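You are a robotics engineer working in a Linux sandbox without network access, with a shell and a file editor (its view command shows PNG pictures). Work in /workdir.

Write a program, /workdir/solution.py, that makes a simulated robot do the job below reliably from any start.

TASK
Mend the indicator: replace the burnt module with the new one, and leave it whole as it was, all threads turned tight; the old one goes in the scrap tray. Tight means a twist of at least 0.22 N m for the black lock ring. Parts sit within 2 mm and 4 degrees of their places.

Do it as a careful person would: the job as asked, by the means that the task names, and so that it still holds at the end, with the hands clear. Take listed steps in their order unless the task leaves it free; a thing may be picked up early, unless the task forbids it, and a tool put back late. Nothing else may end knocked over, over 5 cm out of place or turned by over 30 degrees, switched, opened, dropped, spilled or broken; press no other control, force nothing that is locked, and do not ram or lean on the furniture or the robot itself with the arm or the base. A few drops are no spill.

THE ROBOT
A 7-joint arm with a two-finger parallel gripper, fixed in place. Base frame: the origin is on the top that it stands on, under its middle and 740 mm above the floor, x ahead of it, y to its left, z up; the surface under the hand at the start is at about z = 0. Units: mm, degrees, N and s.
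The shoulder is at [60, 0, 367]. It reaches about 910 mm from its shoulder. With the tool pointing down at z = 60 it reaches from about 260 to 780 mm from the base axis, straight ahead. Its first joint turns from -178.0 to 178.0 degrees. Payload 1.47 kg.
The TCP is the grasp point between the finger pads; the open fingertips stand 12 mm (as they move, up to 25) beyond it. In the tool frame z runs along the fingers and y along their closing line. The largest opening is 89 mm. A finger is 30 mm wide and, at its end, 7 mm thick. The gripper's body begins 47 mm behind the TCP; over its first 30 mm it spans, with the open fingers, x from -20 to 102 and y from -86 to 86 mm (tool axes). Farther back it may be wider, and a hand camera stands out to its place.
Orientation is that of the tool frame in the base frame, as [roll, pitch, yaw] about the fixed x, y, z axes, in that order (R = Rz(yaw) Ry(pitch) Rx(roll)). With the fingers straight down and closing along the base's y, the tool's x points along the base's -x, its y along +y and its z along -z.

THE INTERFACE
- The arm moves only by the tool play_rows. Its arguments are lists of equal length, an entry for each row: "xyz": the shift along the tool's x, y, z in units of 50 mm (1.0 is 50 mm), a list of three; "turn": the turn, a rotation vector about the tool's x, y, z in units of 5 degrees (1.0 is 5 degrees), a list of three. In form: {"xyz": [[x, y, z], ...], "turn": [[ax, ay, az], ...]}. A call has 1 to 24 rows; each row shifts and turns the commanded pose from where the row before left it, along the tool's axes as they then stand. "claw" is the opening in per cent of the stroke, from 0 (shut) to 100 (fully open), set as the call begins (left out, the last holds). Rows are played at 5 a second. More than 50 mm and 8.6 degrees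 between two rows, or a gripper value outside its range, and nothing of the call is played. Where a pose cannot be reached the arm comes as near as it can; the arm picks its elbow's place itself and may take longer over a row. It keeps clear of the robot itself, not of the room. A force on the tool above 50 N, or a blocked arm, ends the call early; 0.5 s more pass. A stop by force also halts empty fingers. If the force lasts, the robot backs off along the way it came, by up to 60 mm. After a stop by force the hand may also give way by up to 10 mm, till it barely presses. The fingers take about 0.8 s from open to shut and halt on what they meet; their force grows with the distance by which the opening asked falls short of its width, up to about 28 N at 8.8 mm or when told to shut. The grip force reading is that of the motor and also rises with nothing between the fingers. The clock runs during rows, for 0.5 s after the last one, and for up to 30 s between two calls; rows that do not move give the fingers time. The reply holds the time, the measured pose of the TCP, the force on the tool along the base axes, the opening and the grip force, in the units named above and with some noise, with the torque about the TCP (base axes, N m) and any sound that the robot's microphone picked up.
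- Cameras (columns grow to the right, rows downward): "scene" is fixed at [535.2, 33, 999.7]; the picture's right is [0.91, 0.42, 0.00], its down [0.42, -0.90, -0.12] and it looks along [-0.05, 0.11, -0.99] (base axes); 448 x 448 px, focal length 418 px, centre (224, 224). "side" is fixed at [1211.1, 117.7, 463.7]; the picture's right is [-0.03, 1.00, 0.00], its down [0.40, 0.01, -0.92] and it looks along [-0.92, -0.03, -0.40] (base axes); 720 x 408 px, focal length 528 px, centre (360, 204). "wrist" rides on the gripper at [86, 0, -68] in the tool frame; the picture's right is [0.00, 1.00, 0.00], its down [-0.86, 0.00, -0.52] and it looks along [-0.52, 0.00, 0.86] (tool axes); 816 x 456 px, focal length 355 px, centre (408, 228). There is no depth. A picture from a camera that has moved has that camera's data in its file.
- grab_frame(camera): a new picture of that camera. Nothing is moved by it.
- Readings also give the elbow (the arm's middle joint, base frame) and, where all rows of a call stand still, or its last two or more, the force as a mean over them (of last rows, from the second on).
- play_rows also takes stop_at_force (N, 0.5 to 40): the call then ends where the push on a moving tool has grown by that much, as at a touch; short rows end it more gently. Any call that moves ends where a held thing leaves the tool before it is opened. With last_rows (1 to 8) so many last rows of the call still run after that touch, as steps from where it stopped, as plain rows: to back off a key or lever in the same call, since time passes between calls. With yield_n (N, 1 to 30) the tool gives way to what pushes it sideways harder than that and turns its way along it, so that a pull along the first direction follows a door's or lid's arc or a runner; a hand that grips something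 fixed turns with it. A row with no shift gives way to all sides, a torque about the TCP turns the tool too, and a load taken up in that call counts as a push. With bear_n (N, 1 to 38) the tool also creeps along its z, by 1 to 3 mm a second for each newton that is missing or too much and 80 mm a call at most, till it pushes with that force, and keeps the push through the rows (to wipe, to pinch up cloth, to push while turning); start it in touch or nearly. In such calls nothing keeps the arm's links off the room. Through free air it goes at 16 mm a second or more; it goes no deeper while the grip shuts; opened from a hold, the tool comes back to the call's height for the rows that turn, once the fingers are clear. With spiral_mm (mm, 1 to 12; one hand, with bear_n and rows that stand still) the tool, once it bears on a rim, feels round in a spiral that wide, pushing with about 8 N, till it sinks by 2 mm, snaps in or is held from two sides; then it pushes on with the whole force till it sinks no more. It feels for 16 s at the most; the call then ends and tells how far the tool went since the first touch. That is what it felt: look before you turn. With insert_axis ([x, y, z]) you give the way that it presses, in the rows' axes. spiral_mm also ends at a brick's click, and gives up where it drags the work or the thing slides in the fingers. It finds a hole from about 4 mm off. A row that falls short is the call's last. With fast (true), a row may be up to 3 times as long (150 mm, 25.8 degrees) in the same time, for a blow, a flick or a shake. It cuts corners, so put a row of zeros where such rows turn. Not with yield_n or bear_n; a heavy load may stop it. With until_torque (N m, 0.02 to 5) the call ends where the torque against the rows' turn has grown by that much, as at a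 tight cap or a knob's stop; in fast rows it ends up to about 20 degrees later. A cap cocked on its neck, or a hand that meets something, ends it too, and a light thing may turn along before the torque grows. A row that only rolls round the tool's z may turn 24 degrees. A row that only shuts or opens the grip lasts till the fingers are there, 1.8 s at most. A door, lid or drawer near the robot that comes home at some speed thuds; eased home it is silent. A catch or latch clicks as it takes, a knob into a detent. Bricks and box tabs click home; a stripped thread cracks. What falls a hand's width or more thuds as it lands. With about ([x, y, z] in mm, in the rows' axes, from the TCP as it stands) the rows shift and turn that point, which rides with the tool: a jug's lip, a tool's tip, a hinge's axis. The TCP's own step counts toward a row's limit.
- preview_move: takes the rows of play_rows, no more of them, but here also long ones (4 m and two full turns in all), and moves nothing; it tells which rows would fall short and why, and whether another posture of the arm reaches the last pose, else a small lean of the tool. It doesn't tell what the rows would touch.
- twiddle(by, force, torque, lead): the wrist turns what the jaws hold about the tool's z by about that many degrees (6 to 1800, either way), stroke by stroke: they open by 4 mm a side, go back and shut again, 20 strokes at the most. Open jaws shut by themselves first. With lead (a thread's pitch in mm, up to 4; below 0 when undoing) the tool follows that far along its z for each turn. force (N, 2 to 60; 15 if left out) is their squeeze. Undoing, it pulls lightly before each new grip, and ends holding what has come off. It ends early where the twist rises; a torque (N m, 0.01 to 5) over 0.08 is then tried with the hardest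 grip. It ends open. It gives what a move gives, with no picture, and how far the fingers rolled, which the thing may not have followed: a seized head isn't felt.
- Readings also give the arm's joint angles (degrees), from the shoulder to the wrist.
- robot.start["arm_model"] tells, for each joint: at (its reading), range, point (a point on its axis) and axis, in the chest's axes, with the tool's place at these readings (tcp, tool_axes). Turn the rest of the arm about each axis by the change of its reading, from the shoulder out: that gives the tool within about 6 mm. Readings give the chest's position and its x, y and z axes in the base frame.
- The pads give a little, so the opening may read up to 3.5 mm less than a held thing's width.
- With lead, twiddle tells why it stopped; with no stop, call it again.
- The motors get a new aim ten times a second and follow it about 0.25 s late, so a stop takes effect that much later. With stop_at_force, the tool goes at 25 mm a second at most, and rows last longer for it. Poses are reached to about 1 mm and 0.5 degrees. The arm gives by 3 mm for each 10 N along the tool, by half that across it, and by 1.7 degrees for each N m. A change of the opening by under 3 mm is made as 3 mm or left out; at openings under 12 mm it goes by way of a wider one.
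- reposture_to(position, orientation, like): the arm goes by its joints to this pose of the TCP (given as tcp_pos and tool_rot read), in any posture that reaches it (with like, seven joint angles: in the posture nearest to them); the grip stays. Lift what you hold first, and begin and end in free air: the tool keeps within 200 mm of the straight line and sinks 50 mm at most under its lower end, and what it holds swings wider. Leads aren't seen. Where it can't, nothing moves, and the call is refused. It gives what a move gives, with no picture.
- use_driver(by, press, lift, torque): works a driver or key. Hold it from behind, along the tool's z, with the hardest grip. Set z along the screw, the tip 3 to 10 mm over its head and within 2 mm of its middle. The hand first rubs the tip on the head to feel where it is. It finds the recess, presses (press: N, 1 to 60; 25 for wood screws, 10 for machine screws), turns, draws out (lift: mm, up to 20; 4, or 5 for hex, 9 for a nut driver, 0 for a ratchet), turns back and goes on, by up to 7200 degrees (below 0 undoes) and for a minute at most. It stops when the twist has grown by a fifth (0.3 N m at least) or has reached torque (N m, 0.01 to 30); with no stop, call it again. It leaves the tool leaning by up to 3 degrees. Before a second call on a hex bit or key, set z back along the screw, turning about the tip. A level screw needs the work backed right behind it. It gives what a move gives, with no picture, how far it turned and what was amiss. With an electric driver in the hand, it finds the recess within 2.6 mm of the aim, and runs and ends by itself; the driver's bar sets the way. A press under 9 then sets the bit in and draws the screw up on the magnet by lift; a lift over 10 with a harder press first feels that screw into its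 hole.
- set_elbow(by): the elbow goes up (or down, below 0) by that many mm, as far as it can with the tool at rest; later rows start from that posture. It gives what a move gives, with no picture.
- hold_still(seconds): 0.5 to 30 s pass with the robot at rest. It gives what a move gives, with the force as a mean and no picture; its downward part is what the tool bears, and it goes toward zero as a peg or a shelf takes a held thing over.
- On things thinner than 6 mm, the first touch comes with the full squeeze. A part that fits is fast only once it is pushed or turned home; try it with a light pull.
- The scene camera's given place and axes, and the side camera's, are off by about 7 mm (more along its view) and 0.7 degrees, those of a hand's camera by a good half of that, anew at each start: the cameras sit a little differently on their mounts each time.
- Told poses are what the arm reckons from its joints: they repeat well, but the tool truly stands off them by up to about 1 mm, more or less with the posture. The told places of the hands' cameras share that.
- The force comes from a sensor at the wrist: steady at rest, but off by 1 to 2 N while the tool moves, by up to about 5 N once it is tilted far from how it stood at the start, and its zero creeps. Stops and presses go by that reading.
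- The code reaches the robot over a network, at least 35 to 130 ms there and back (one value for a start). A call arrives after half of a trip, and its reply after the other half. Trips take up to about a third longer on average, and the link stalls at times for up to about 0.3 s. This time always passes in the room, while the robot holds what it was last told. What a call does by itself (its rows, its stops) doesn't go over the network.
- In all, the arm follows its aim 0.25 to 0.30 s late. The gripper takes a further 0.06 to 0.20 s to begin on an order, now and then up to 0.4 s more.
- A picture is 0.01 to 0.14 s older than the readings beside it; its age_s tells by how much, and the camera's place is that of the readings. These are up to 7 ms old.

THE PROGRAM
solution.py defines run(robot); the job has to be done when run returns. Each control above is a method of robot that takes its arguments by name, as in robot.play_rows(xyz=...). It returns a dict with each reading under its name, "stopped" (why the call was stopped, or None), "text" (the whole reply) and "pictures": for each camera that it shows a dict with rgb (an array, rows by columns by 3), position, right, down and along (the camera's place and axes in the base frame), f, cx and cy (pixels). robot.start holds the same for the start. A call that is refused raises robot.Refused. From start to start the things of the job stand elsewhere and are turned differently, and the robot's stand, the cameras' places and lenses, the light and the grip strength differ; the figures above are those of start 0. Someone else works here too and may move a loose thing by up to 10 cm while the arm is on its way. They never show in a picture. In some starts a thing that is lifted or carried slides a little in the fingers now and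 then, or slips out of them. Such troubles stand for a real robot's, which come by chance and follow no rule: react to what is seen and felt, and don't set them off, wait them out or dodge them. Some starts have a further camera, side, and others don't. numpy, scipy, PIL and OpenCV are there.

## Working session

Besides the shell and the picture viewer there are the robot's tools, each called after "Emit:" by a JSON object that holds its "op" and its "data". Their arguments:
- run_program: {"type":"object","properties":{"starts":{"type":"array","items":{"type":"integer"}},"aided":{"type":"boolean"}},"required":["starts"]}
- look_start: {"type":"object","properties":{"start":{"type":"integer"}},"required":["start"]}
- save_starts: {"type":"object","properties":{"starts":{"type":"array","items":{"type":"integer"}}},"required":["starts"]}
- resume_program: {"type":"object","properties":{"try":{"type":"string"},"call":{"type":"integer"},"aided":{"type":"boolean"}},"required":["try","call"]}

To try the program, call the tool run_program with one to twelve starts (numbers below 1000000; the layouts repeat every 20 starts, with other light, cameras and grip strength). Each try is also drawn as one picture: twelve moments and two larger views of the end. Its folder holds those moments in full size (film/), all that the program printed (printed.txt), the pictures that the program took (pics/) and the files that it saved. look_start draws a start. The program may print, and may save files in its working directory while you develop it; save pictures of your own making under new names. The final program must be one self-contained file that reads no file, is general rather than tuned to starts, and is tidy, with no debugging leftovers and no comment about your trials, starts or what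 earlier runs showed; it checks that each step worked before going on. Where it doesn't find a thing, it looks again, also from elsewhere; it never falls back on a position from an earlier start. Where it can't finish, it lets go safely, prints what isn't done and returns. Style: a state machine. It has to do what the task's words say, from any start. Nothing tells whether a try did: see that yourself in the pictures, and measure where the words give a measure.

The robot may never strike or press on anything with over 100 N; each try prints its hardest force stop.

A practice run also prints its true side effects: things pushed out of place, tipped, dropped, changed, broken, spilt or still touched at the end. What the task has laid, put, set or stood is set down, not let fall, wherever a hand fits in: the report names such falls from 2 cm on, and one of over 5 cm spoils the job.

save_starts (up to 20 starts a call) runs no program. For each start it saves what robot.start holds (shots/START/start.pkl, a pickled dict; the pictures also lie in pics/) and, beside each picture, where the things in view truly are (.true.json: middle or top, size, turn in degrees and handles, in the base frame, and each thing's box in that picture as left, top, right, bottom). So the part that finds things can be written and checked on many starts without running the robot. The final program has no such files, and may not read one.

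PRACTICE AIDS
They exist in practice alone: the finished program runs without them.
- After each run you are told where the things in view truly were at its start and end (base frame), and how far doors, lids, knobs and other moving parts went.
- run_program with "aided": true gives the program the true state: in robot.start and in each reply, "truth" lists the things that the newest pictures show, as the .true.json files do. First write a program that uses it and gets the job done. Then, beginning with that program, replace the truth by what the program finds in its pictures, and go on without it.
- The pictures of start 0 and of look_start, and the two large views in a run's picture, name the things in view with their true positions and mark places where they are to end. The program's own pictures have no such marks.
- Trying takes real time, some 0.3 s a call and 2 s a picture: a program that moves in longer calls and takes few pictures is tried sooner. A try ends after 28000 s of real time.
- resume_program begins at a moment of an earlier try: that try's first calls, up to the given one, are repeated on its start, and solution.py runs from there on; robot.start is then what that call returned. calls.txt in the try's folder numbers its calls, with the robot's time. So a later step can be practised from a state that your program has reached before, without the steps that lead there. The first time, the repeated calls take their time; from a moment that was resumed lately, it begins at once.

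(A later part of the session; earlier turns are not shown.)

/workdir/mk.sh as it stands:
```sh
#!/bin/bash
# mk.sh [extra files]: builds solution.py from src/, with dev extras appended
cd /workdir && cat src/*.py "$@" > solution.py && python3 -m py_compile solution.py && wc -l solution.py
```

```bash
cd /workdir && cat src/f*.py src/g*.py
```

```text
# ---------------------------------------------------------------- finding things

def every_axis():
    """Directions some 20 degrees apart."""
    counts = {15: 6, 30: 10, 50: 14, 70: 17, 90: 18, 110: 17, 130: 14, 150: 10, 165: 6}
    return [UP, -UP] + [direction(heading, lean) for lean, count in counts.items()
                        for heading in np.linspace(0.0, 360.0, count, endpoint=False)]


class Finder:
    """Finds the fixtures and the parts; where a thing does not show, it looks from elsewhere."""

    SURE, LIKELY, DOUBTFUL = 0.64, 0.48, 0.4
    FLAT, UPRIGHT = (1.0, 1.0, 0.01, 0.01, 0.01, 0.01), (2.0, 2.0, 2.0, 0.01, 0.01, 0.01)
    FIRM, LOOSE = (2.0, 2.0, 1.0, 2.0, 2.0, 2.0), (5.0, 5.0, 8.0, 10.0, 10.0, 10.0)
    SLID = (0.01, 0.3, 3.0, 0.01, 0.01, 0.01)

    def __init__(self, hand, eyes):
        self.hand, self.eyes, self.arm, self.bench = hand, eyes, hand.arm, hand.bench

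    def sweep(self, pos, swings):
        """Headings that swing so far from the radial one, in the order that is nearest to hand."""
        return [radial(pos) + swing for swing in sorted(swings, reverse=wrap(self.arm.heading - radial(pos)) > 0.0)]

    def look_round(self, pos, swings):
        views = []
        for heading in self.sweep(pos, swings):
            self.arm.move(pos, heading)
            views.append(self.eyes.look())
        return views

    def first_views(self):
        yield self.eyes.look()
        yield self.eyes.overview()
        for heading in (0.0, 50.0, -50.0, 100.0, -100.0):
            self.arm.unfold(heading)
            yield from self.look_round(self.arm.pos, (-90.0, 90.0))

    def survey(self):
        """Finds the lamp, calibrates the hand camera on it and maps its surroundings."""
        for view in self.first_views():
            score, pose = self.bench.lamp.spot(view)
            if score > 0.4 and self.calibrate(pose):
                return
            self.bench.lamp.pose = None
        raise Missing('the indicator is nowhere to be seen')

    def calibrate(self, rough):
        """Looks at the lamp from all round, from high up and from close by; tells whether all views agree."""
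        lamp, eyes, swings = self.bench.lamp, self.eyes, (-100.0, -35.0, 35.0, 100.0)
        eyes.mount = np.zeros(6)
        self.arm.unfold(radial(rough))
        high = self.look_round(at(rough, HIGH), swings)
        score, lamp.pose = max((lamp.spot(view) for view in high), key=first)
        if score < 0.4:
            return False
        mount, _ = lamp.calibrate([view.coarse for view in high], eyes.mount, (12, 10, 8, 6, 4, 3))
        mount, score = lamp.calibrate(high, mount, (4, 3, 2, 2))
        if score < 0.55:
            return False
        eyes.mount = mount
        self.take_in(*high)
        low = [self.view_of(at(lamp.pose, 60.0), 75.0, heading) for heading in self.sweep(lamp.pose, swings)]
        eyes.mount, score = lamp.calibrate(high + low, mount, (6, 4, 3, 2, 2, 1.5, 1.5))
        return score > 0.55

    def take_in(self, *views):
        for view, tray in product(views, self.bench.trays):
            tray.follow(view)
        for view in views:
            self.bench.carve(view)

    def view_of(self, point, distance, wish, shun=None):
        self.hand.hover(*self.hand.vantage(point, distance, wish, shun))
        return self.eyes.look()

    def wide_views(self, point):
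        """Views of the surroundings of point, then of the whole bench."""
        lamp = self.bench.lamp.pose
        middles = [at(point, 0.0), at(lamp, 0.0), *(SHOULDER * (1, 1, 0) + 480.0 * direction(radial(lamp) + swing) for swing in (35, -35))]
        for (middle, distance), swing in product(zip(middles, (190.0, 280.0, HIGH, HIGH)), (-90.0, 90.0, 0.0)):
            try:
                pose = self.hand.vantage(middle, distance, radial(middle) + swing)
            except Trouble:
                continue
            self.hand.hover(*pose)
            view = self.eyes.look()
            self.take_in(view)
            yield view

    def find_tray(self, tray):
        """Makes sure of a tray's pose from close by."""
        def confirmed():
            view = self.view_of(at(tray.pose, 0.0), 120.0, radial(tray.pose))
            self.take_in(view)
            return tray.follow(view)

        if tray.pose is not None and confirmed():
            return
        for view in self.wide_views(self.bench.lamp.pose if tray.pose is None else tray.pose):
            if tray.follow(view) and confirmed():
                return
        raise Missing(f'the {tray.name} is nowhere to be seen')

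    def judge(self, part, views, centre, axis, spread):
        """Fits a pose to all views; gives its likeness with it, which is nil in the table or where another part lies."""
        centre, axis = part.fit([view.coarse for view in views], centre, axis, spread, (4, 3, 2))
        centre, axis = part.fit(views, centre, axis, spread, (3, 2.5, 2, 1.5, 1.5))
        taken = apart(centre, self.bench.lamp.pose) > 5.0 and any(apart(other.centre, centre) < 6.0 for other in part.screens(centre))
        sunk = centre[2] < part.shape.depth(axis) - 4.0
        return 0.0 if taken or sunk else np.mean([part.likeness(view, centre, axis) for view in views]), centre, axis

    def guess(self, part, views, xy, reach, count):
        """The likeliest poses near xy, in any attitude and on anything that stands there."""
        levels = [self.bench.floor(xy, part)]
        if apart(xy, self.bench.lamp.pose) < 90.0:
            levels = {0.0, 12.0, 28.0, 54.0, 66.0, 78.0, 44.0, part.seat}
        scans = [(*part.scan(view.coarse, at(xy, level + part.shape.depth(axis)), axis, reach), axis)
                 for view, level, axis in product(views, levels, every_axis())]
        return [self.judge(part, views, centre, axis, self.LOOSE) for _, centre, axis in sorted(scans, key=first, reverse=True)[:count]]

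    def examine(self, part, centre, axis, wish):
        """Looks closely from two sides. Gives the views, and the best likeness near centre with its pose."""
        main = self.hand.vantage(centre, 70.0, wish)[1]
        side = main + (70.0 if wrap(main - radial(centre)) < 0.0 else -70.0)
        views = [self.view_of(centre, 70.0, side, main), self.view_of(centre, 70.0, wish)]
        for tray in self.bench.trays:
            tray.follow(views[1])
        best = max((self.judge(part, views, start, axis, self.FIRM)
                    for start in (centre, part.scan(views[1].coarse, centre, axis, 30.0)[1])), key=first)
        if best[0] < self.SURE:
            other = max(self.guess(part, views, centre, 40.0, 24), key=first)
            best = other if other[0] > best[0] + 0.04 else best
        return views, best

    def study(self, part, centre, axis, wish):
        """Gives close views, and the part's pose if it shows near centre. A doubtful find is looked at a second time."""
        views, (score, *pose) = self.examine(part, centre, axis, wish)
        if self.DOUBTFUL < score < self.SURE:
            views, (score, *pose) = self.examine(part, *pose, wish)
        return views, self.level(part, views, *pose) if score > self.LIKELY else None

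    def level(self, part, views, centre, axis):
        """Makes a pose exact where the part plainly stands on the mat or in a tray."""
        floor = self.bench.floor(centre, part)
        if apart(centre, self.bench.lamp.pose) > 60.0 and tilt(axis) < 5.0 and abs(centre[2] - part.standing(centre, floor)[2]) < 2.0:
            return part.standing(part.fit(views, centre, UP, self.UPRIGHT, (3, 2.5, 2, 1.5, 1.5))[0], floor), UP
        return centre, axis

    def find(self, part, wish):
        """Finds a part: where it was last, else among the stray things that wider views show."""
        last = part.centre
        views, pose = self.study(part, last, part.axis, wish)
        tried = []
        for view in chain(views[::-1], self.wide_views(last)) if pose is None else ():
            strays = [stray for stray in self.bench.strays(view, part) if all(apart(stray, other) > 15.0 for other in tried)]
            guesses = [max(self.guess(part, [view], stray, 22.0, 4), key=first) for stray in strays]
            for score, centre, axis in sorted(guesses, key=first, reverse=True):
                if pose is None and score > 0.45 and len(tried) < 5:
                    tried.append(centre)
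                    pose = self.study(part, centre, axis, wish)[1]
            if pose is not None:
                break
        if pose is None:
            raise Missing(f'the {part.name} is nowhere to be seen')
        part.centre, part.axis = pose

    def shows(self, part):
        """Whether one look from where the hand is shows a part where it was put."""
        score, centre, _ = self.judge(part, [self.eyes.look()], part.centre, part.axis, self.FLAT)
        return score > 0.55 and apart(centre, part.centre) < 3.0

    def take_hold(self, part, centre):
        """Notes a gripped part: at centre, unless it plainly shows elsewhere."""
        view, axis = self.eyes.look(), part.axis
        found, _ = part.fit([view], part.scan(view.coarse, centre, axis, 12.0)[1], axis, self.FLAT)
        moved = apart(found, centre) > 1.8 and part.likeness(view, found, axis) > part.likeness(view, centre, axis) + 0.15
        self.hand.hold(part, found if moved else centre, axis)

    def check_load(self):
        """Follows the load if it has plainly slid along the fingers."""
        view, along = self.eyes.look(), self.arm.rot[:, 2]
        part, (centre, axis) = self.hand.load, self.hand.load_pose()
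        found = max((part.fit([view], centre + slide * along, axis, self.SLID, axes=self.arm.rot)[0] for slide in (-6, -3, 3, 6, 10)),
                    key=lambda place: part.likeness(view, place, axis))
        slide = (found - centre) @ along
        if abs(slide) > 2.5 and part.likeness(view, found, axis) > part.likeness(view, centre, axis) + 0.15:
            self.hand.hold(part, centre + slide * along, axis)


# ---------------------------------------------------------------- the job

class State(Enum):
    SURVEY = auto()
    UNSCREW = auto()
    NEXT = auto()
    LOCATE = auto()
    PICK = auto()
    PARK = auto()
    SCRAP = auto()
    SEAT = auto()
    TIGHTEN = auto()
    VERIFY = auto()
    LEAVE = auto()
    END = auto()


class Job:
    """The state machine. Its agenda lists parts, each with the state that puts it where it is to go."""

    LEAD, SWING, WAG, ASKEW, PATIENCE = 2.0, 80.0, 7.5, 4.0, 26
    NUDGES = ((0.0, 0.0), (0.0, 0.0), (-0.7, 0.0), (0.7, 0.0), (0.0, 0.7), (0.0, -0.7), (-1.3, 0.0), (1.3, 0.0))

    def __init__(self, robot):
        self.parts = self.new, self.burnt, reflector, diffuser, self.dome, self.ring = lamp_parts()
        self.lamp, self.bin, self.spares = Lamp(self.dome), Tray('scrap tray', 'red'), Tray('spares tray', 'yellow')
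        self.bench = Bench(self.lamp, (self.bin, self.spares), self.parts)
        self.robot, self.arm = robot, Arm(robot)
        self.hand = Hand(self.arm, self.bench)
        self.finder = Finder(self.hand, Eyes(self.arm))
        self.stack = [self.new, reflector, diffuser, self.dome, self.ring]
        self.agenda = [*((part, State.PARK) for part in self.stack[:0:-1]), (self.burnt, State.SCRAP),
                       *((part, State.SEAT) for part in self.stack)]
        self.untouched = {self.burnt, reflector, diffuser, self.dome}
        self.headings, self.balked = {}, set()
        self.setbacks, self.placed, self.tight, self.mended = 0, False, False, False
        self.handlers = {State.SURVEY: self.survey, State.UNSCREW: self.unscrew, State.NEXT: self.next,
                         State.LOCATE: self.locate, State.PICK: self.pick, State.PARK: self.park, State.SCRAP: self.scrap,
                         State.SEAT: self.seat, State.TIGHTEN: self.tighten, State.VERIFY: self.verify, State.LEAVE: self.leave}

    def run(self):
        state = State.SURVEY
        while state is not State.END:
            try:
                state = self.handlers[state]()
            except (Trouble, self.robot.Refused) as trouble:
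                state = self.recover(state, trouble)
            if self.setbacks > self.PATIENCE and state is not State.END:
                state = State.LEAVE
        self.report()

    @property
    def part(self):
        return self.agenda[0][0]

    @property
    def goal(self):
        return self.agenda[0][1]

    def home(self, part):
        return part.standing(self.lamp.pose, Lamp.TIGHT if part is self.ring and self.tight else part.seat)

    def below(self, part):
        return self.stack[self.stack.index(part) - 1]

    def wish(self, part):
        """The heading for a part: the one it was set down with, so that it goes back turned as it was."""
        return self.headings.get(part, radial(part.centre))

    def in_seat(self, part):
        home = self.home(part)
        return apart(part.centre, home) < 2.0 and abs(part.centre[2] - home[2]) < 1.6 and tilt(part.axis) < 5.5

    def arrived(self, part, goal):
        if goal is State.PARK:
            return apart(part.centre, self.lamp.pose) > 95.0
        if goal is State.SCRAP:
            return self.bin.pose is not None and self.bin.inside(part.centre, Tray.HALF, -8.0) and part.centre[2] < 18.0
        return self.in_seat(part)

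    # ------------------------------------------------------------ states

    def survey(self):
        self.arm.open(STROKE)
        self.finder.survey()
        for part in self.untouched:
            part.centre = self.home(part)
        self.ring.centre = self.ring.standing(self.lamp.pose, Lamp.TIGHT)
        return State.UNSCREW

    def unscrew(self):
        arm, ring = self.arm, self.ring
        self.tight = False
        for _ in range(10):
            self.take_ring(-self.SWING)
            self.turn_ring(-2.0 * self.SWING, 20.0)
            before = arm.pos
            if ring.centre[2] > self.home(ring)[2] - 2.0 and not arm.feel(5.0 * UP, 4.0, 1.0):
                self.finder.take_hold(ring, ring.centre + arm.pos - before)
                self.draw_out()
                return State.PARK
        raise Trouble('the lock ring does not come off')

    def next(self):
        self.agenda.pop(0)
        self.placed = False
        if not self.agenda:
            return State.TIGHTEN
        return State.PICK if self.part in self.untouched else State.LOCATE

    def locate(self):
        part = self.part
        self.hand.clear()
        self.arm.open(STROKE)
        if part.centre is None:
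            self.finder.find_tray(self.spares)
            part.centre = part.standing(self.spares.pose, Tray.FLOOR)
        self.finder.find(part, self.wish(part))
        if self.arrived(part, self.goal):
            return State.NEXT
        if self.placed:
            self.placed = False
            self.setback(f'the {part.name} is not yet where it is to go')
        return State.PICK

    def pick(self):
        arm, hand, part = self.arm, self.hand, self.part
        self.untouched.discard(part)
        pos, heading, pitch, opening = hand.grip_pose(part, self.wish(part))
        hand.clear()
        arm.open(opening)
        hand.reach_in(pos, heading, pitch)
        hand.squeeze(part)
        self.finder.take_hold(part, part.centre - ((part.centre - arm.pos) @ arm.rot[:, 1]) * arm.rot[:, 1])
        self.draw_out()
        return self.goal

    def park(self):
        return self.put(self.bench.free_spots(self.arm.pos))

    def scrap(self):
        self.finder.find_tray(self.bin)
        spots = sorted(product((-22.0, 0.0, 22.0), (-18.0, 0.0, 18.0), (0.0,)), key=np.linalg.norm)
        return self.put(self.bin.place(self.bin.pose, np.array(spots)))

    def seat(self):
        """Lowers the part into the lamp; where it stops short, it is raised a little and nudged.

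        All but the ring, which would bind, are wagged. One that is held askew, or won't go in, is parked and taken afresh."""
        arm, hand, part = self.arm, self.hand, self.part
        if abs(righting(hand.lean)) > self.ASKEW:
            return State.PARK
        hand.hover(*self.seat_pose())
        self.finder.check_load()
        aim, heading, pitch = self.seat_pose()
        rise, slack = self.bench.floor(self.lamp.pose) - part.seat, 1.5 if part is self.new else 2.5
        for misses, nudge in enumerate(self.NUDGES):
            arm.settle(aim + turned(heading * UP) @ (*nudge, rise + 3.0), heading, pitch)
            touched = arm.feel((aim[2] - 7.0 - arm.pos[2]) * UP, 4.0, 1.0, 0.0 if part is self.ring else self.WAG)
            rise = arm.pos[2] - aim[2]
            if touched and rise < slack + 0.3 * misses:
                arm.settle(aim + rise * UP, heading, pitch)
                hand.release()
                part.centre, part.axis, self.headings[part], self.placed = self.home(part), UP, heading, True
                return State.LOCATE
        self.draw_out()
        self.setback(f'the {part.name} does not go into its seat', 2)
        self.check_below()
        return State.PARK

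    def tighten(self):
        """Runs the ring down until the twist rises, then turns it tight. Pads that slip are asked for a little less."""
        self.ring.centre, self.ring.axis = at(self.lamp.pose, self.ring.centre[2]), UP
        twist = 0.44
        for _ in range(14):
            self.take_ring(self.SWING)
            if self.turn_ring(2.0 * self.SWING, 10.0, until_torque=0.15):
                self.tight = self.turn_tight(twist)
                if self.tight:
                    return State.VERIFY
                twist = max(0.3, twist - 0.04)
        raise Trouble('the lock ring does not get tight')

    def verify(self):
        self.arm.open(STROKE)
        self.hand.clear()
        for part in (self.ring, self.dome):
            part.centre = self.home(part)
            self.finder.find(part, self.wish(part))
        self.mended = self.in_seat(self.ring) and self.in_seat(self.dome)
        if self.mended:
            return State.LEAVE
        self.setback('the lock ring is tight, but the lamp does not look shut')
        self.ring.centre, self.ring.axis = at(self.lamp.pose, self.ring.centre[2]), UP
        self.agenda = [(self.ring, State.PARK), (self.dome, State.SEAT), (self.ring, State.SEAT)]
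        return State.UNSCREW

    def leave(self):
        """Lets go of what is still held, once it rests on something, and takes the hand well up."""
        arm = self.arm
        if self.hand.load is not None:
            with suppress(Trouble):
                self.hand.hover(*self.hand.put_pose(self.bench.free_spots(arm.pos), radial(arm.pos)))
            arm.feel(-arm.pos[2] * UP, 3.0, 2.0)
            self.hand.release()
        arm.open(arm.width + 14.0)
        if self.lamp.pose is not None:
            self.hand.hover(at(self.lamp.pose, 250.0), radial(self.lamp.pose), 0.0)
        return State.END

    # ------------------------------------------------------------ their moves

    def take_ring(self, swing):
        """Shuts the fingers on the lock ring, wherever it is on its thread."""
        arm, ring = self.arm, self.ring
        pos, heading = ring.centre + (fingertip(ring.width) - ring.bite) * UP, radial(ring.centre) + swing
        arm.open(2.0 * ring.shape.radius + 14.0)
        if arm.skew > 50.0 or np.linalg.norm(arm.pos - pos) > 7.0:
            self.hand.reach_in(pos, heading, 0.0)
        arm.settle(pos, heading)
        self.hand.squeeze(ring)

    def turn_ring(self, angle, step, **options):
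        """Turns the gripped ring, clockwise if angle is above zero; tells whether the twist stopped it."""
        arm, ring = self.arm, self.ring
        before = arm.heading
        stopped = arm.screw(angle, self.LEAD, step, **options)
        foot = ring.centre[2] - ring.shape.height / 2 + self.LEAD * wrap(arm.heading - before) / 360.0
        ring.centre = ring.standing(ring.centre, np.clip(foot, Lamp.TIGHT, ring.seat))
        return stopped

    def turn_tight(self, twist):
        """Turns the ring on in small steps; tells whether the mean of the last readings has reached twist."""
        readings = [0.0] * 3
        while len(readings) < 22:
            self.turn_ring(1.5, 1.5)
            readings.append(self.arm.twist)
            if np.mean(readings[-4:]) > twist:
                return True
        return False

    def draw_out(self):
        """Lifts the load slowly clear of what it sits on or round, so that it drags nothing along."""
        centre = self.hand.load_pose()[0]
        depth = self.bench.floor(centre) + 3.0 - centre[2] + self.part.shape.height / 2
        if depth > 5.0 and self.arm.feel(depth * UP, 15.0, 1.0):
            raise Trouble(f'the {self.part.name} sticks')

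    def seat_pose(self):
        """The hand's pose at which its load stands upright in the lamp, midway between its axis and the part below."""
        part, heading, pitch = self.part, radial(self.lamp.pose), righting(self.hand.lean)
        home = self.home(part)
        if part is not self.new:
            home = (home + at(self.below(part).centre, home[2])) / 2
        return home - attitude(heading, pitch) @ self.hand.offset, heading, pitch

    def put(self, spots):
        hand, part, wish = self.hand, self.part, radial(spots[0])
        hand.hover(*hand.put_pose(spots, wish))
        self.finder.check_load()
        pos, heading, pitch = hand.put_pose(spots, wish)
        if not hand.lower(pos, heading, pitch):
            return self.balk(pos)
        hand.release()
        part.centre, part.axis = part.standing(part.centre, self.bench.floor(part.centre, part)), UP
        self.headings[part], self.placed = heading, True
        return State.NEXT if self.arrived(part, self.goal) and self.finder.shows(part) else State.LOCATE

    # ------------------------------------------------------------ setbacks

    def setback(self, what, weight=1):
        print(what)
        self.setbacks += weight

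    def recover(self, state, trouble):
        self.setback(f'{state.name.lower()}: {trouble}', 7 if isinstance(trouble, Missing) else 1)
        if state is State.LEAVE:
            return State.END
        if isinstance(trouble, Dropped):
            self.hand.lose()
            self.check_below()
        if self.hand.load is not None:
            return State.PARK
        if isinstance(trouble, Missing) and state is State.LOCATE and self.part in self.stack[1:-1]:
            self.agenda.insert(0, (self.stack[self.stack.index(self.part) + 1], State.PARK))
            return self.lift_off()
        return state if state in (State.SURVEY, State.UNSCREW, State.TIGHTEN, State.VERIFY) else State.LOCATE

    def check_below(self):
        """After a mishap over the lamp, the part is parked and the one under it is looked at before it goes on again."""
        part = self.part
        if self.goal is State.SEAT and part is not self.new and apart(self.arm.pos, self.lamp.pose) < 60.0:
            self.agenda[:0] = [(part, State.PARK), (self.below(part), State.SEAT)]

    def balk(self, pos):
        """A load that stops short of pos is tried elsewhere. If it does so again, what is stuck in it is pushed home."""
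        part = self.part
        self.setback(f'the {part.name} does not land where it should')
        self.bench.blocked.append(self.hand.load_pose()[0])
        if part not in self.balked or part not in self.stack[2:]:
            self.balked.add(part)
            return State.PARK
        self.arm.feel(min(pos[2] - self.arm.pos[2], 0.0) * UP, 15.0, 1.0)
        self.hand.release()
        return self.lift_off()

    def lift_off(self):
        """The part seems to have carried off the one below it, so it is moved on to lay that bare."""
        below = self.below(self.part)
        below.centre, below.axis = below.standing(self.part.centre, 0.0), UP
        self.untouched.discard(below)
        return State.PICK

    def report(self):
        for part, goal in self.agenda:
            print(f'not done: {goal.name.lower()} the {part.name}')
        print('the indicator is mended' if self.mended else 'not done: the lock ring is not seen to be home and tight')


def run(robot):
    Job(robot).run()
```

```bash
cd /workdir && cat dev/rec.py; cat summ.py
```

```text
# ---- development recorder (not part of the final program)
import pickle as _pk, time as _tm
np.set_printoptions(precision=2, suppress=True, linewidth=200)
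_TRUE={'new module':'new module','burnt module':'burnt module','reflector':'reflector cup','diffuser':'white diffuser','dome':'amber dome','lock ring':'black lock ring'}
_S=dict(n=0, truth={}, job=None, clock=0.0, tag='', reply=None, save=True, frame=None)
def _t(part):
    t=_S['truth'].get(_TRUE[part.name]); return t and (t['centre'], 'tilt', t['tilt'], 'yaw', t['yaw'])
_LOG=open('log.txt','w')
def _log(*a): _print('%6.1f'%_S['clock'], *a, file=_LOG, flush=True)
_print=print
def print(*a): _log('!!', *a); _print('%.0f'%_S['clock'], *a)
class _Robot:
    def __init__(s, r): s.r=r; s.start=r.start; s.Refused=r.Refused
    def __getattr__(s, name):
        f=getattr(s.r, name)
        def call(**kw):
            r=f(**kw); _S['clock']=r.get('clock', _S['clock'])
            if name=='grab_frame': _S['truth']={t['name']:t for t in r.get('truth', [])}; _S['frame']=r['pictures'][kw['camera']]
            else: _S['reply']=r
            st=r.get('stopped')
            if st and 'asked' not in st: _log('   STOP', name, st[:200], r.get('tcp_pos'), r.get('ft_force'))
            for k,v in r.items():
                if ('sound' in k or 'heard' in k) and v: _log('   SOUND', k, v)
            return r
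        return call
def _wrap(cls, name, after=None, before=None):
    f=getattr(cls, name)
    def g(self, *a, **k):
        m=before(self, *a, **k) if before else None
        r=f(self, *a, **k)
        if after: after(self, r, m, *a, **k)
        return r
    setattr(cls, name, g)
def _look(self, v, m):
    _S['n']+=1; j=_S['job']; p=dict(_S['frame']); rgb=p.pop('rgb'); v.n=_S['n']
    if _S['save']:
        held=j.hand.load and (j.hand.load.name, *j.hand.load_pose())
        _pk.dump(dict(pic=p, png=cv2.imencode('.png', np.asarray(rgb))[1], eye=v.told_eye, pos=v.hand[0], rot=v.hand[1], width=v.hand[2], mount=self.mount, truth=_S['truth'], held=held,
                      parts={q.name:(q.centre,q.axis) for q in j.parts}, lamp=j.lamp.pose), open('shot_%03d_%s.pkl'%(_S['n'], _S['tag']), 'wb'))
_wrap(Eyes, 'look', _look)
def _state(name):
    def b(j):
        p=j.agenda[0][0].name.replace(' ','') if j.agenda else ''
        _S['tag']=name+'_'+p; _log(name.upper(), p, 'q', np.round(_S['reply']['joint angles']) if _S['reply'] else '')
    _wrap(Job, name, None, b)
for _n in 'survey unscrew locate pick park scrap seat tighten verify leave'.split(): _state(_n)
_wrap(Lamp, 'calibrate', lambda s, r, m, *a: _log('  cal', r[0], 'score %.2f'%r[1], s.pose, _t(s.dome)))
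_J=[]
_wrap(Finder, 'judge', lambda s, r, m, *a: _J.append(r))
def _study(s, r, m, part, *a):
    b=max(_J, key=first); _log('  study', part.name, 'like %.2f/%.2f n%d'%(max(x[0] for x in _J[:2]), b[0], len(_J)), 'raw', b[1], 'tilt %.1f'%tilt(b[2]), '->', r[1][1], '#%d'%_S['n'], 'T', _t(part)); _J.clear()
_wrap(Finder, 'examine', _study, lambda *a: _J.clear())
_wrap(Arm, 'unfold', lambda s, r, m, *a: _log('  unfold', m, '->', np.round(s.joints)), lambda s, *a: np.round(s.joints))
_wrap(Finder, 'take_hold', lambda s, r, m, part, c: _log('  hold', part.name, s.hand.load_pose()[0], 'd', s.hand.load_pose()[0]-c, 'tcp', s.arm.pos, 'h %.1f p %.1f w %.1f'%(s.arm.heading, s.arm.pitch, s.arm.width), '#%d'%_S['n'], 'T', _t(part)))
_wrap(Finder, 'shows', lambda s, r, m, part: _log('  shows', part.name, r, '%.2f'%_J[-1][0], _J[-1][1]-part.centre, '#%d'%_S['n'], 'T', _t(part)))
_wrap(Finder, 'check_load', lambda s, r, m: _log('  load', s.hand.load_pose()[0], 'moved', s.hand.offset-m[0], 'lean %.1f>%.1f'%(righting(m[1]), righting(s.hand.lean)), 'w', s.arm.width, '#%d'%_S['n'], 'T', _t(s.hand.load)), lambda s: (s.hand.offset, s.hand.lean))
_wrap(Finder, 'find_tray', lambda s, r, m, t: _log('  tray', t.name, t.pose, 'T', (_S['truth'].get(t.name) or {}).get('centre')))
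def _feel(s, r, m, shift, *a):
    h=_S['job'].hand; x=''
    if h.load is not None:
        c=h.load_pose()[0]; x='foot %.1f'%(c[2]-h.load.shape.height/2)
        if apart(c, _S['job'].lamp.pose)<5: x+=' off %s'%((c-_S['job'].home(h.load))@turned(s.heading*UP))[:2]
    _log('  feel %.1f'%shift[2], r, s.pos, 'p %.1f'%s.pitch, _S['reply']['ft_force'], x)
_wrap(Arm, 'feel', _feel)
_wrap(Job, 'turn_ring', lambda s, r, m, *a, **k: a[0]!=1.5 and _log('  turn', a, k, r, 'by %.1f'%wrap(m-s.arm.heading), s.arm.pos, _S['reply']['ft_force'], 'Tz', s.arm.twist, 'w', s.arm.width), lambda s, *a, **k: s.arm.heading)
_TW=[]
_wrap(Job, 'turn_ring', lambda s, r, m, *a, **k: a[0]==1.5 and _TW.append(s.arm.twist))
def _yaw(s):
    s.robot.grab_frame(camera='wrist'); return _t(s.ring)
_wrap(Job, 'turn_tight', lambda s, r, m, *a: (_log('  tight', a, r, _TW, 'from', m, 'to', _yaw(s)), _TW.clear()), lambda s, *a: _yaw(s))
_HOOKS=[]
def run(robot):
    j=_S['job']=Job(_Robot(robot))
    for h in _HOOKS: h(j)
    j.run(); _log('end; setbacks', j.setbacks, 'cpu %.0f'%_tm.process_time())
import json,glob,pickle,numpy as np
for s in range(20):
    d=pickle.load(open(f'shots/{s}/start.pkl','rb'))
    th={}
    for f in glob.glob(f'shots/{s}/pics/*.true.json'):
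        for t in json.load(open(f))['things']: th[t['name']]=t
    print(s,d['tcp_pos'],d['tool_rot'],d['joint angles'],list(d['pictures']), [round(p['f']) for p in d['pictures'].values()])
    for n,t in th.items():
        if n!='scrap': print('     ',n,t.get('centre'),t['size'],t['yaw'],t.get('foot_top_z'))
```

```bash
cd /workdir && ./mk.sh dev/rec.py && rm -rf old/src6 && cp -r src old/src6
```

```text
1551 solution.py
```

Emit:
{"op": "run_program", "data": {"starts": [20,27,32,33,45,106,61,62,64,68,75,78], "aided": true}}

```text
start 20: the program ran to its end; ended at 657 s after 406 calls; force stops 0; side effects: none; picture: runs/030_start20/film.png
truly, at the start (base frame, mm): new module middle [682.0, 67.0, 11.0], turned -154.0 degrees; amber dome middle [450.0, 70.0, 65.0], turned 180.0 degrees; black lock ring middle [450.0, 70.0, 43.0], turned 180.0 degrees; scrap top [230.0, -20.0, 4.0], turned 180.0 degrees; leaflet middle [405.0, -258.0, 133.0], turned 172.0 degrees; scrap tray middle [230.0, -20.0, 10.0], turned 180.0 degrees; spares tray middle [682.0, 67.0, 10.0], turned -154.0 degrees
truly, at the end (base frame, mm): new module middle [450.0, 69.0, 51.0], turned -150.0 degrees; amber dome middle [450.0, 70.0, 65.0], turned 180.0 degrees; black lock ring middle [450.0, 70.0, 43.0], turned 155.0 degrees; burnt module middle [254.0, -20.0, 11.0], turned 163.0 degrees; scrap top [230.0, -20.0, 4.0], turned 180.0 degrees; spares tray middle [682.0, 67.0, 10.0], turned -154.0 degrees; scrap tray middle [230.0, -20.0, 10.0], turned 180.0 degrees; leaflet middle [405.0, -258.0, 133.0], turned 172.0 degrees
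657 the indicator is mended

start 27: the program ran to its end; ended at 702 s after 435 calls; force stops 0; side effects: none; picture: runs/030_start27/film.png
truly, at the start (base frame, mm): new module middle [692.0, 61.0, 11.0], turned -172.0 degrees; amber dome middle [500.0, 120.0, 65.0], turned 180.0 degrees; black lock ring middle [500.0, 120.0, 43.0], turned 180.0 degrees; scrap top [280.0, 30.0, 4.0], turned 180.0 degrees; scrap tray middle [280.0, 30.0, 10.0], turned 180.0 degrees
truly, at the end (base frame, mm): new module middle [500.0, 120.0, 51.0], turned -162.0 degrees; amber dome middle [501.0, 119.0, 65.0], turned -180.0 degrees; black lock ring middle [500.0, 120.0, 43.0], turned 156.0 degrees; burnt module middle [302.0, 30.0, 11.0], turned 175.0 degrees; scrap top [280.0, 30.0, 4.0], turned 180.0 degrees; spares tray middle [692.0, 61.0, 10.0], turned -172.0 degrees; leaflet middle [487.0, -167.0, 133.0], turned -174.0 degrees; scrap tray middle [280.0, 30.0, 10.0], turned 180.0 degrees
702 the indicator is mended

start 32: the program ran to its end; ended at 743 s after 435 calls; force stops 0; side effects: none; picture: runs/030_start32/film.png
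truly, at the start (base frame, mm): new module middle [471.0, 158.0, 11.0], turned -61.0 degrees; amber dome middle [516.0, -120.0, 65.0], turned -45.0 degrees; black lock ring middle [516.0, -120.0, 43.0], turned -45.0 degrees; scrap top [735.0, -212.0, 4.0], turned -45.0 degrees; spares tray middle [471.0, 158.0, 10.0], turned -61.0 degrees; leaflet middle [789.0, 1.0, 133.0], turned -37.0 degrees; scrap tray middle [735.0, -212.0, 10.0], turned -45.0 degrees
truly, at the end (base frame, mm): new module middle [517.0, -120.0, 51.0], turned -112.0 degrees; amber dome middle [516.0, -120.0, 65.0], turned -45.0 degrees; black lock ring middle [516.0, -120.0, 43.0], turned -72.0 degrees; burnt module middle [699.0, -213.0, 11.0], turned -77.0 degrees; scrap top [730.0, -215.0, 4.0], turned -44.0 degrees; leaflet middle [789.0, 1.0, 133.0], turned -37.0 degrees; scrap tray middle [730.0, -215.0, 10.0], turned -44.0 degrees; spares tray middle [471.0, 158.0, 10.0], turned -61.0 degrees
743 the indicator is mended

start 33: the program ran to its end; ended at 1523 s after 1078 calls; force stops 0; side effects: none; picture: runs/030_start33/film.png
truly, at the start (base frame, mm): new module middle [669.0, -339.0, 11.0], turned 178.0 degrees; amber dome middle [500.0, -230.0, 65.0], turned 180.0 degrees; black lock ring middle [500.0, -230.0, 43.0], turned 180.0 degrees; scrap top [280.0, -320.0, 4.0], turned 180.0 degrees; scrap tray middle [280.0, -320.0, 10.0], turned 180.0 degrees; spares tray middle [669.0, -339.0, 10.0], turned 178.0 degrees; leaflet middle [551.0, -551.0, 133.0], turned -175.0 degrees
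truly, at the end (base frame, mm): new module middle [500.0, -230.0, 51.0], turned 148.0 degrees; reflector cup middle [500.0, -231.0, 56.0], turned 176.0 degrees; white diffuser middle [639.0, -150.0, 8.0], turned -39.0 degrees; amber dome middle [481.0, -360.0, 21.0], turned -132.0 degrees; black lock ring middle [500.0, -101.0, 8.0], turned -1.0 degrees; burnt module middle [280.0, -322.0, 11.0], turned 152.0 degrees; scrap top [280.0, -320.0, 4.0], turned 180.0 degrees; spares tray middle [669.0, -339.0, 10.0], turned 178.0 degrees; scrap tray middle [280.0, -320.0, 10.0], turned 180.0 degrees; leaflet middle [551.0, -551.0, 133.0], turned -175.0 degrees
341 the new module is not yet where it is to go
487 the diffuser is not yet where it is to go
549 the diffuser does not go into its seat
637 the diffuser does not go into its seat
640 park: it slipped out of the fingers
723 the diffuser does not go into its seat
807 the diffuser does not go into its seat
896 the diffuser does not go into its seat
979 the diffuser does not go into its seat
1062 the diffuser does not go into its seat
1066 park: it slipped out of the fingers
1148 the diffuser does not go into its seat
1226 the diffuser does not go into its seat
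1309 the diffuser does not go into its seat
1410 the diffuser does not go into its seat
1504 the diffuser does not go into its seat
1523 not done: park the diffuser
1523 not done: seat the reflector
1523 not done: seat the diffuser
1523 not done: seat the dome
1523 not done: seat the lock ring
1523 not done: the lock ring is not seen to be home and tight

start 45: the program ran to its end; ended at 699 s after 445 calls; force stops 0; side effects: none; picture: runs/030_start45/film.png
truly, at the start (base frame, mm): new module middle [782.0, 29.0, 11.0], turned 167.0 degrees; amber dome middle [550.0, 70.0, 65.0], turned 180.0 degrees; black lock ring middle [550.0, 70.0, 43.0], turned 180.0 degrees; scrap top [330.0, -20.0, 4.0], turned 180.0 degrees; scrap tray middle [330.0, -20.0, 10.0], turned 180.0 degrees; leaflet middle [534.0, -216.0, 133.0], turned 173.0 degrees
truly, at the end (base frame, mm): new module middle [550.0, 70.0, 51.0], turned 174.0 degrees; amber dome middle [550.0, 70.0, 65.0], turned 180.0 degrees; black lock ring middle [550.0, 70.0, 43.0], turned 155.0 degrees; burnt module middle [330.0, -22.0, 11.0], turned -133.0 degrees; scrap top [330.0, -20.0, 4.0], turned 180.0 degrees; leaflet middle [534.0, -216.0, 133.0], turned 173.0 degrees; spares tray middle [782.0, 29.0, 10.0], turned 167.0 degrees; scrap tray middle [330.0, -20.0, 10.0], turned 180.0 degrees
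341 the new module is not yet where it is to go
699 the indicator is mended

start 106: the program ran to its end; ended at 635 s after 418 calls; force stops 0; side effects: none; picture: runs/030_start106/film.png
truly, at the start (base frame, mm): new module middle [732.0, 0.0, 11.0], turned 162.0 degrees; amber dome middle [550.0, 120.0, 65.0], turned 180.0 degrees; black lock ring middle [550.0, 120.0, 43.0], turned 180.0 degrees; scrap top [330.0, 30.0, 4.0], turned 180.0 degrees; scrap tray middle [330.0, 30.0, 10.0], turned 180.0 degrees; leaflet middle [483.0, -216.0, 133.0], turned 175.0 degrees
truly, at the end (base frame, mm): new module middle [550.0, 119.0, 51.0], turned 177.0 degrees; amber dome middle [550.0, 120.0, 65.0], turned -177.0 degrees; black lock ring middle [550.0, 120.0, 43.0], turned 156.0 degrees; burnt module middle [328.0, 30.0, 11.0], turned 173.0 degrees; scrap top [330.0, 30.0, 4.0], turned 180.0 degrees; spares tray middle [732.0, 0.0, 10.0], turned 162.0 degrees; scrap tray middle [330.0, 30.0, 10.0], turned 180.0 degrees; leaflet middle [483.0, -216.0, 133.0], turned 175.0 degrees
415 seat: it slipped out of the fingers
635 the indicator is mended

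start 61: the program ran to its end; ended at 649 s after 407 calls; force stops 0; side effects: none; picture: runs/030_start61/film.png
truly, at the start (base frame, mm): new module middle [191.0, -401.0, 11.0], turned 5.0 degrees; amber dome middle [400.0, -370.0, 65.0], turned 0.0 degrees; black lock ring middle [400.0, -370.0, 43.0], turned 0.0 degrees; scrap top [620.0, -280.0, 4.0], turned 0.0 degrees; leaflet middle [402.0, -104.0, 133.0], turned 1.0 degrees; scrap tray middle [620.0, -280.0, 10.0], turned 0.0 degrees; spares tray middle [191.0, -401.0, 10.0], turned 5.0 degrees
truly, at the end (base frame, mm): new module middle [400.0, -370.0, 51.0], turned 29.0 degrees; amber dome middle [400.0, -370.0, 65.0], turned 1.0 degrees; black lock ring middle [400.0, -370.0, 43.0], turned -24.0 degrees; burnt module middle [624.0, -280.0, 11.0], turned 21.0 degrees; scrap top [620.0, -280.0, 4.0], turned 0.0 degrees; leaflet middle [402.0, -104.0, 133.0], turned 1.0 degrees; spares tray middle [191.0, -401.0, 10.0], turned 5.0 degrees; scrap tray middle [620.0, -280.0, 10.0], turned 0.0 degrees
137 park: it slipped out of the fingers
649 the indicator is mended

start 62: the program ran to its end; ended at 694 s after 425 calls; force stops 0; side effects: none; picture: runs/030_start62/film.png
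truly, at the start (base frame, mm): new module middle [678.0, -21.0, 11.0], turned -158.0 degrees; amber dome middle [450.0, -30.0, 65.0], turned 180.0 degrees; black lock ring middle [450.0, -30.0, 43.0], turned 180.0 degrees; scrap top [230.0, -120.0, 4.0], turned 180.0 degrees; scrap tray middle [230.0, -120.0, 10.0], turned 180.0 degrees
truly, at the end (base frame, mm): new module middle [449.0, -31.0, 51.0], turned -160.0 degrees; amber dome middle [450.0, -30.0, 65.0], turned 180.0 degrees; black lock ring middle [450.0, -30.0, 43.0], turned 161.0 degrees; burnt module middle [229.0, -123.0, 11.0], turned 180.0 degrees; scrap top [230.0, -120.0, 4.0], turned 180.0 degrees; spares tray middle [678.0, -21.0, 10.0], turned -158.0 degrees; scrap tray middle [230.0, -120.0, 10.0], turned 180.0 degrees; leaflet middle [327.0, -358.0, 133.0], turned -175.0 degrees
526 seat: it slipped out of the fingers
694 the indicator is mended

start 64: the program ran to its end; ended at 665 s after 425 calls; force stops 0; side effects: none; picture: runs/030_start64/film.png
truly, at the start (base frame, mm): new module middle [657.0, -25.0, 11.0], turned -156.0 degrees; amber dome middle [500.0, 20.0, 65.0], turned 180.0 degrees; black lock ring middle [500.0, 20.0, 43.0], turned 180.0 degrees; scrap top [280.0, -70.0, 4.0], turned 180.0 degrees; spares tray middle [657.0, -25.0, 10.0], turned -156.0 degrees; scrap tray middle [280.0, -70.0, 10.0], turned 180.0 degrees; leaflet middle [405.0, -247.0, 133.0], turned 179.0 degrees
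truly, at the end (base frame, mm): new module middle [500.0, 20.0, 51.0], turned -150.0 degrees; amber dome middle [501.0, 20.0, 65.0], turned 180.0 degrees; black lock ring middle [500.0, 20.0, 43.0], turned 149.0 degrees; burnt module middle [281.0, -67.0, 11.0], turned -110.0 degrees; scrap top [280.0, -70.0, 4.0], turned 180.0 degrees; spares tray middle [657.0, -25.0, 10.0], turned -156.0 degrees; leaflet middle [405.0, -247.0, 133.0], turned 179.0 degrees; scrap tray middle [280.0, -70.0, 10.0], turned 180.0 degrees
212 park: it slipped out of the fingers
665 the indicator is mended

start 68: the program ran to its end; ended at 620 s after 400 calls; force stops 0; side effects: none; picture: runs/030_start68/film.png
truly, at the start (base frame, mm): new module middle [594.0, 9.0, 11.0], turned 150.0 degrees; amber dome middle [450.0, 70.0, 65.0], turned 180.0 degrees; black lock ring middle [450.0, 70.0, 43.0], turned 180.0 degrees; scrap top [230.0, -20.0, 4.0], turned 180.0 degrees; leaflet middle [475.0, -248.0, 133.0], turned -172.0 degrees; scrap tray middle [230.0, -20.0, 10.0], turned 180.0 degrees
truly, at the end (base frame, mm): new module middle [451.0, 70.0, 51.0], turned 158.0 degrees; amber dome middle [450.0, 69.0, 65.0], turned 180.0 degrees; black lock ring middle [450.0, 70.0, 43.0], turned 156.0 degrees; burnt module middle [254.0, -21.0, 11.0], turned 162.0 degrees; scrap top [230.0, -20.0, 4.0], turned 180.0 degrees; spares tray middle [594.0, 9.0, 10.0], turned 150.0 degrees; scrap tray middle [230.0, -20.0, 10.0], turned 180.0 degrees; leaflet middle [475.0, -248.0, 133.0], turned -172.0 degrees
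620 the indicator is mended

start 75: the program ran to its end; ended at 674 s after 445 calls; force stops 0; side effects: none; picture: runs/030_start75/film.png
truly, at the start (base frame, mm): new module middle [232.0, 411.0, 11.0], turned -2.0 degrees; amber dome middle [450.0, 280.0, 65.0], turned 0.0 degrees; black lock ring middle [450.0, 280.0, 43.0], turned 0.0 degrees; scrap top [670.0, 370.0, 4.0], turned 0.0 degrees; spares tray middle [232.0, 411.0, 10.0], turned -2.0 degrees; leaflet middle [499.0, 606.0, 133.0], turned -4.0 degrees
truly, at the end (base frame, mm): new module middle [450.0, 279.0, 51.0], turned -42.0 degrees; amber dome middle [450.0, 280.0, 65.0], turned 1.0 degrees; black lock ring middle [450.0, 280.0, 43.0], turned -30.0 degrees; burnt module middle [652.0, 348.0, 11.0], turned -33.0 degrees; scrap top [669.0, 366.0, 4.0], turned 1.0 degrees; scrap tray middle [669.0, 366.0, 10.0], turned 1.0 degrees; spares tray middle [232.0, 411.0, 10.0], turned -2.0 degrees; leaflet middle [499.0, 606.0, 133.0], turned -4.0 degrees
674 the indicator is mended

start 78: the program ran to its end; ended at 659 s after 426 calls; force stops 0; side effects: none; picture: runs/030_start78/film.png
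truly, at the start (base frame, mm): new module middle [712.0, -27.0, 11.0], turned -152.0 degrees; amber dome middle [500.0, 70.0, 65.0], turned 180.0 degrees; black lock ring middle [500.0, 70.0, 43.0], turned 180.0 degrees; scrap top [280.0, -20.0, 4.0], turned 180.0 degrees; leaflet middle [511.0, -275.0, 133.0], turned -178.0 degrees; scrap tray middle [280.0, -20.0, 10.0], turned 180.0 degrees; spares tray middle [712.0, -27.0, 10.0], turned -152.0 degrees
truly, at the end (base frame, mm): new module middle [500.0, 69.0, 51.0], turned -171.0 degrees; amber dome middle [500.0, 70.0, 65.0], turned 179.0 degrees; black lock ring middle [500.0, 70.0, 43.0], turned 156.0 degrees; burnt module middle [302.0, -21.0, 11.0], turned 165.0 degrees; scrap top [280.0, -20.0, 4.0], turned 180.0 degrees; spares tray middle [712.0, -27.0, 10.0], turned -152.0 degrees; scrap tray middle [280.0, -20.0, 10.0], turned 180.0 degrees; leaflet middle [511.0, -275.0, 133.0], turned -178.0 degrees
659 the indicator is mended
```

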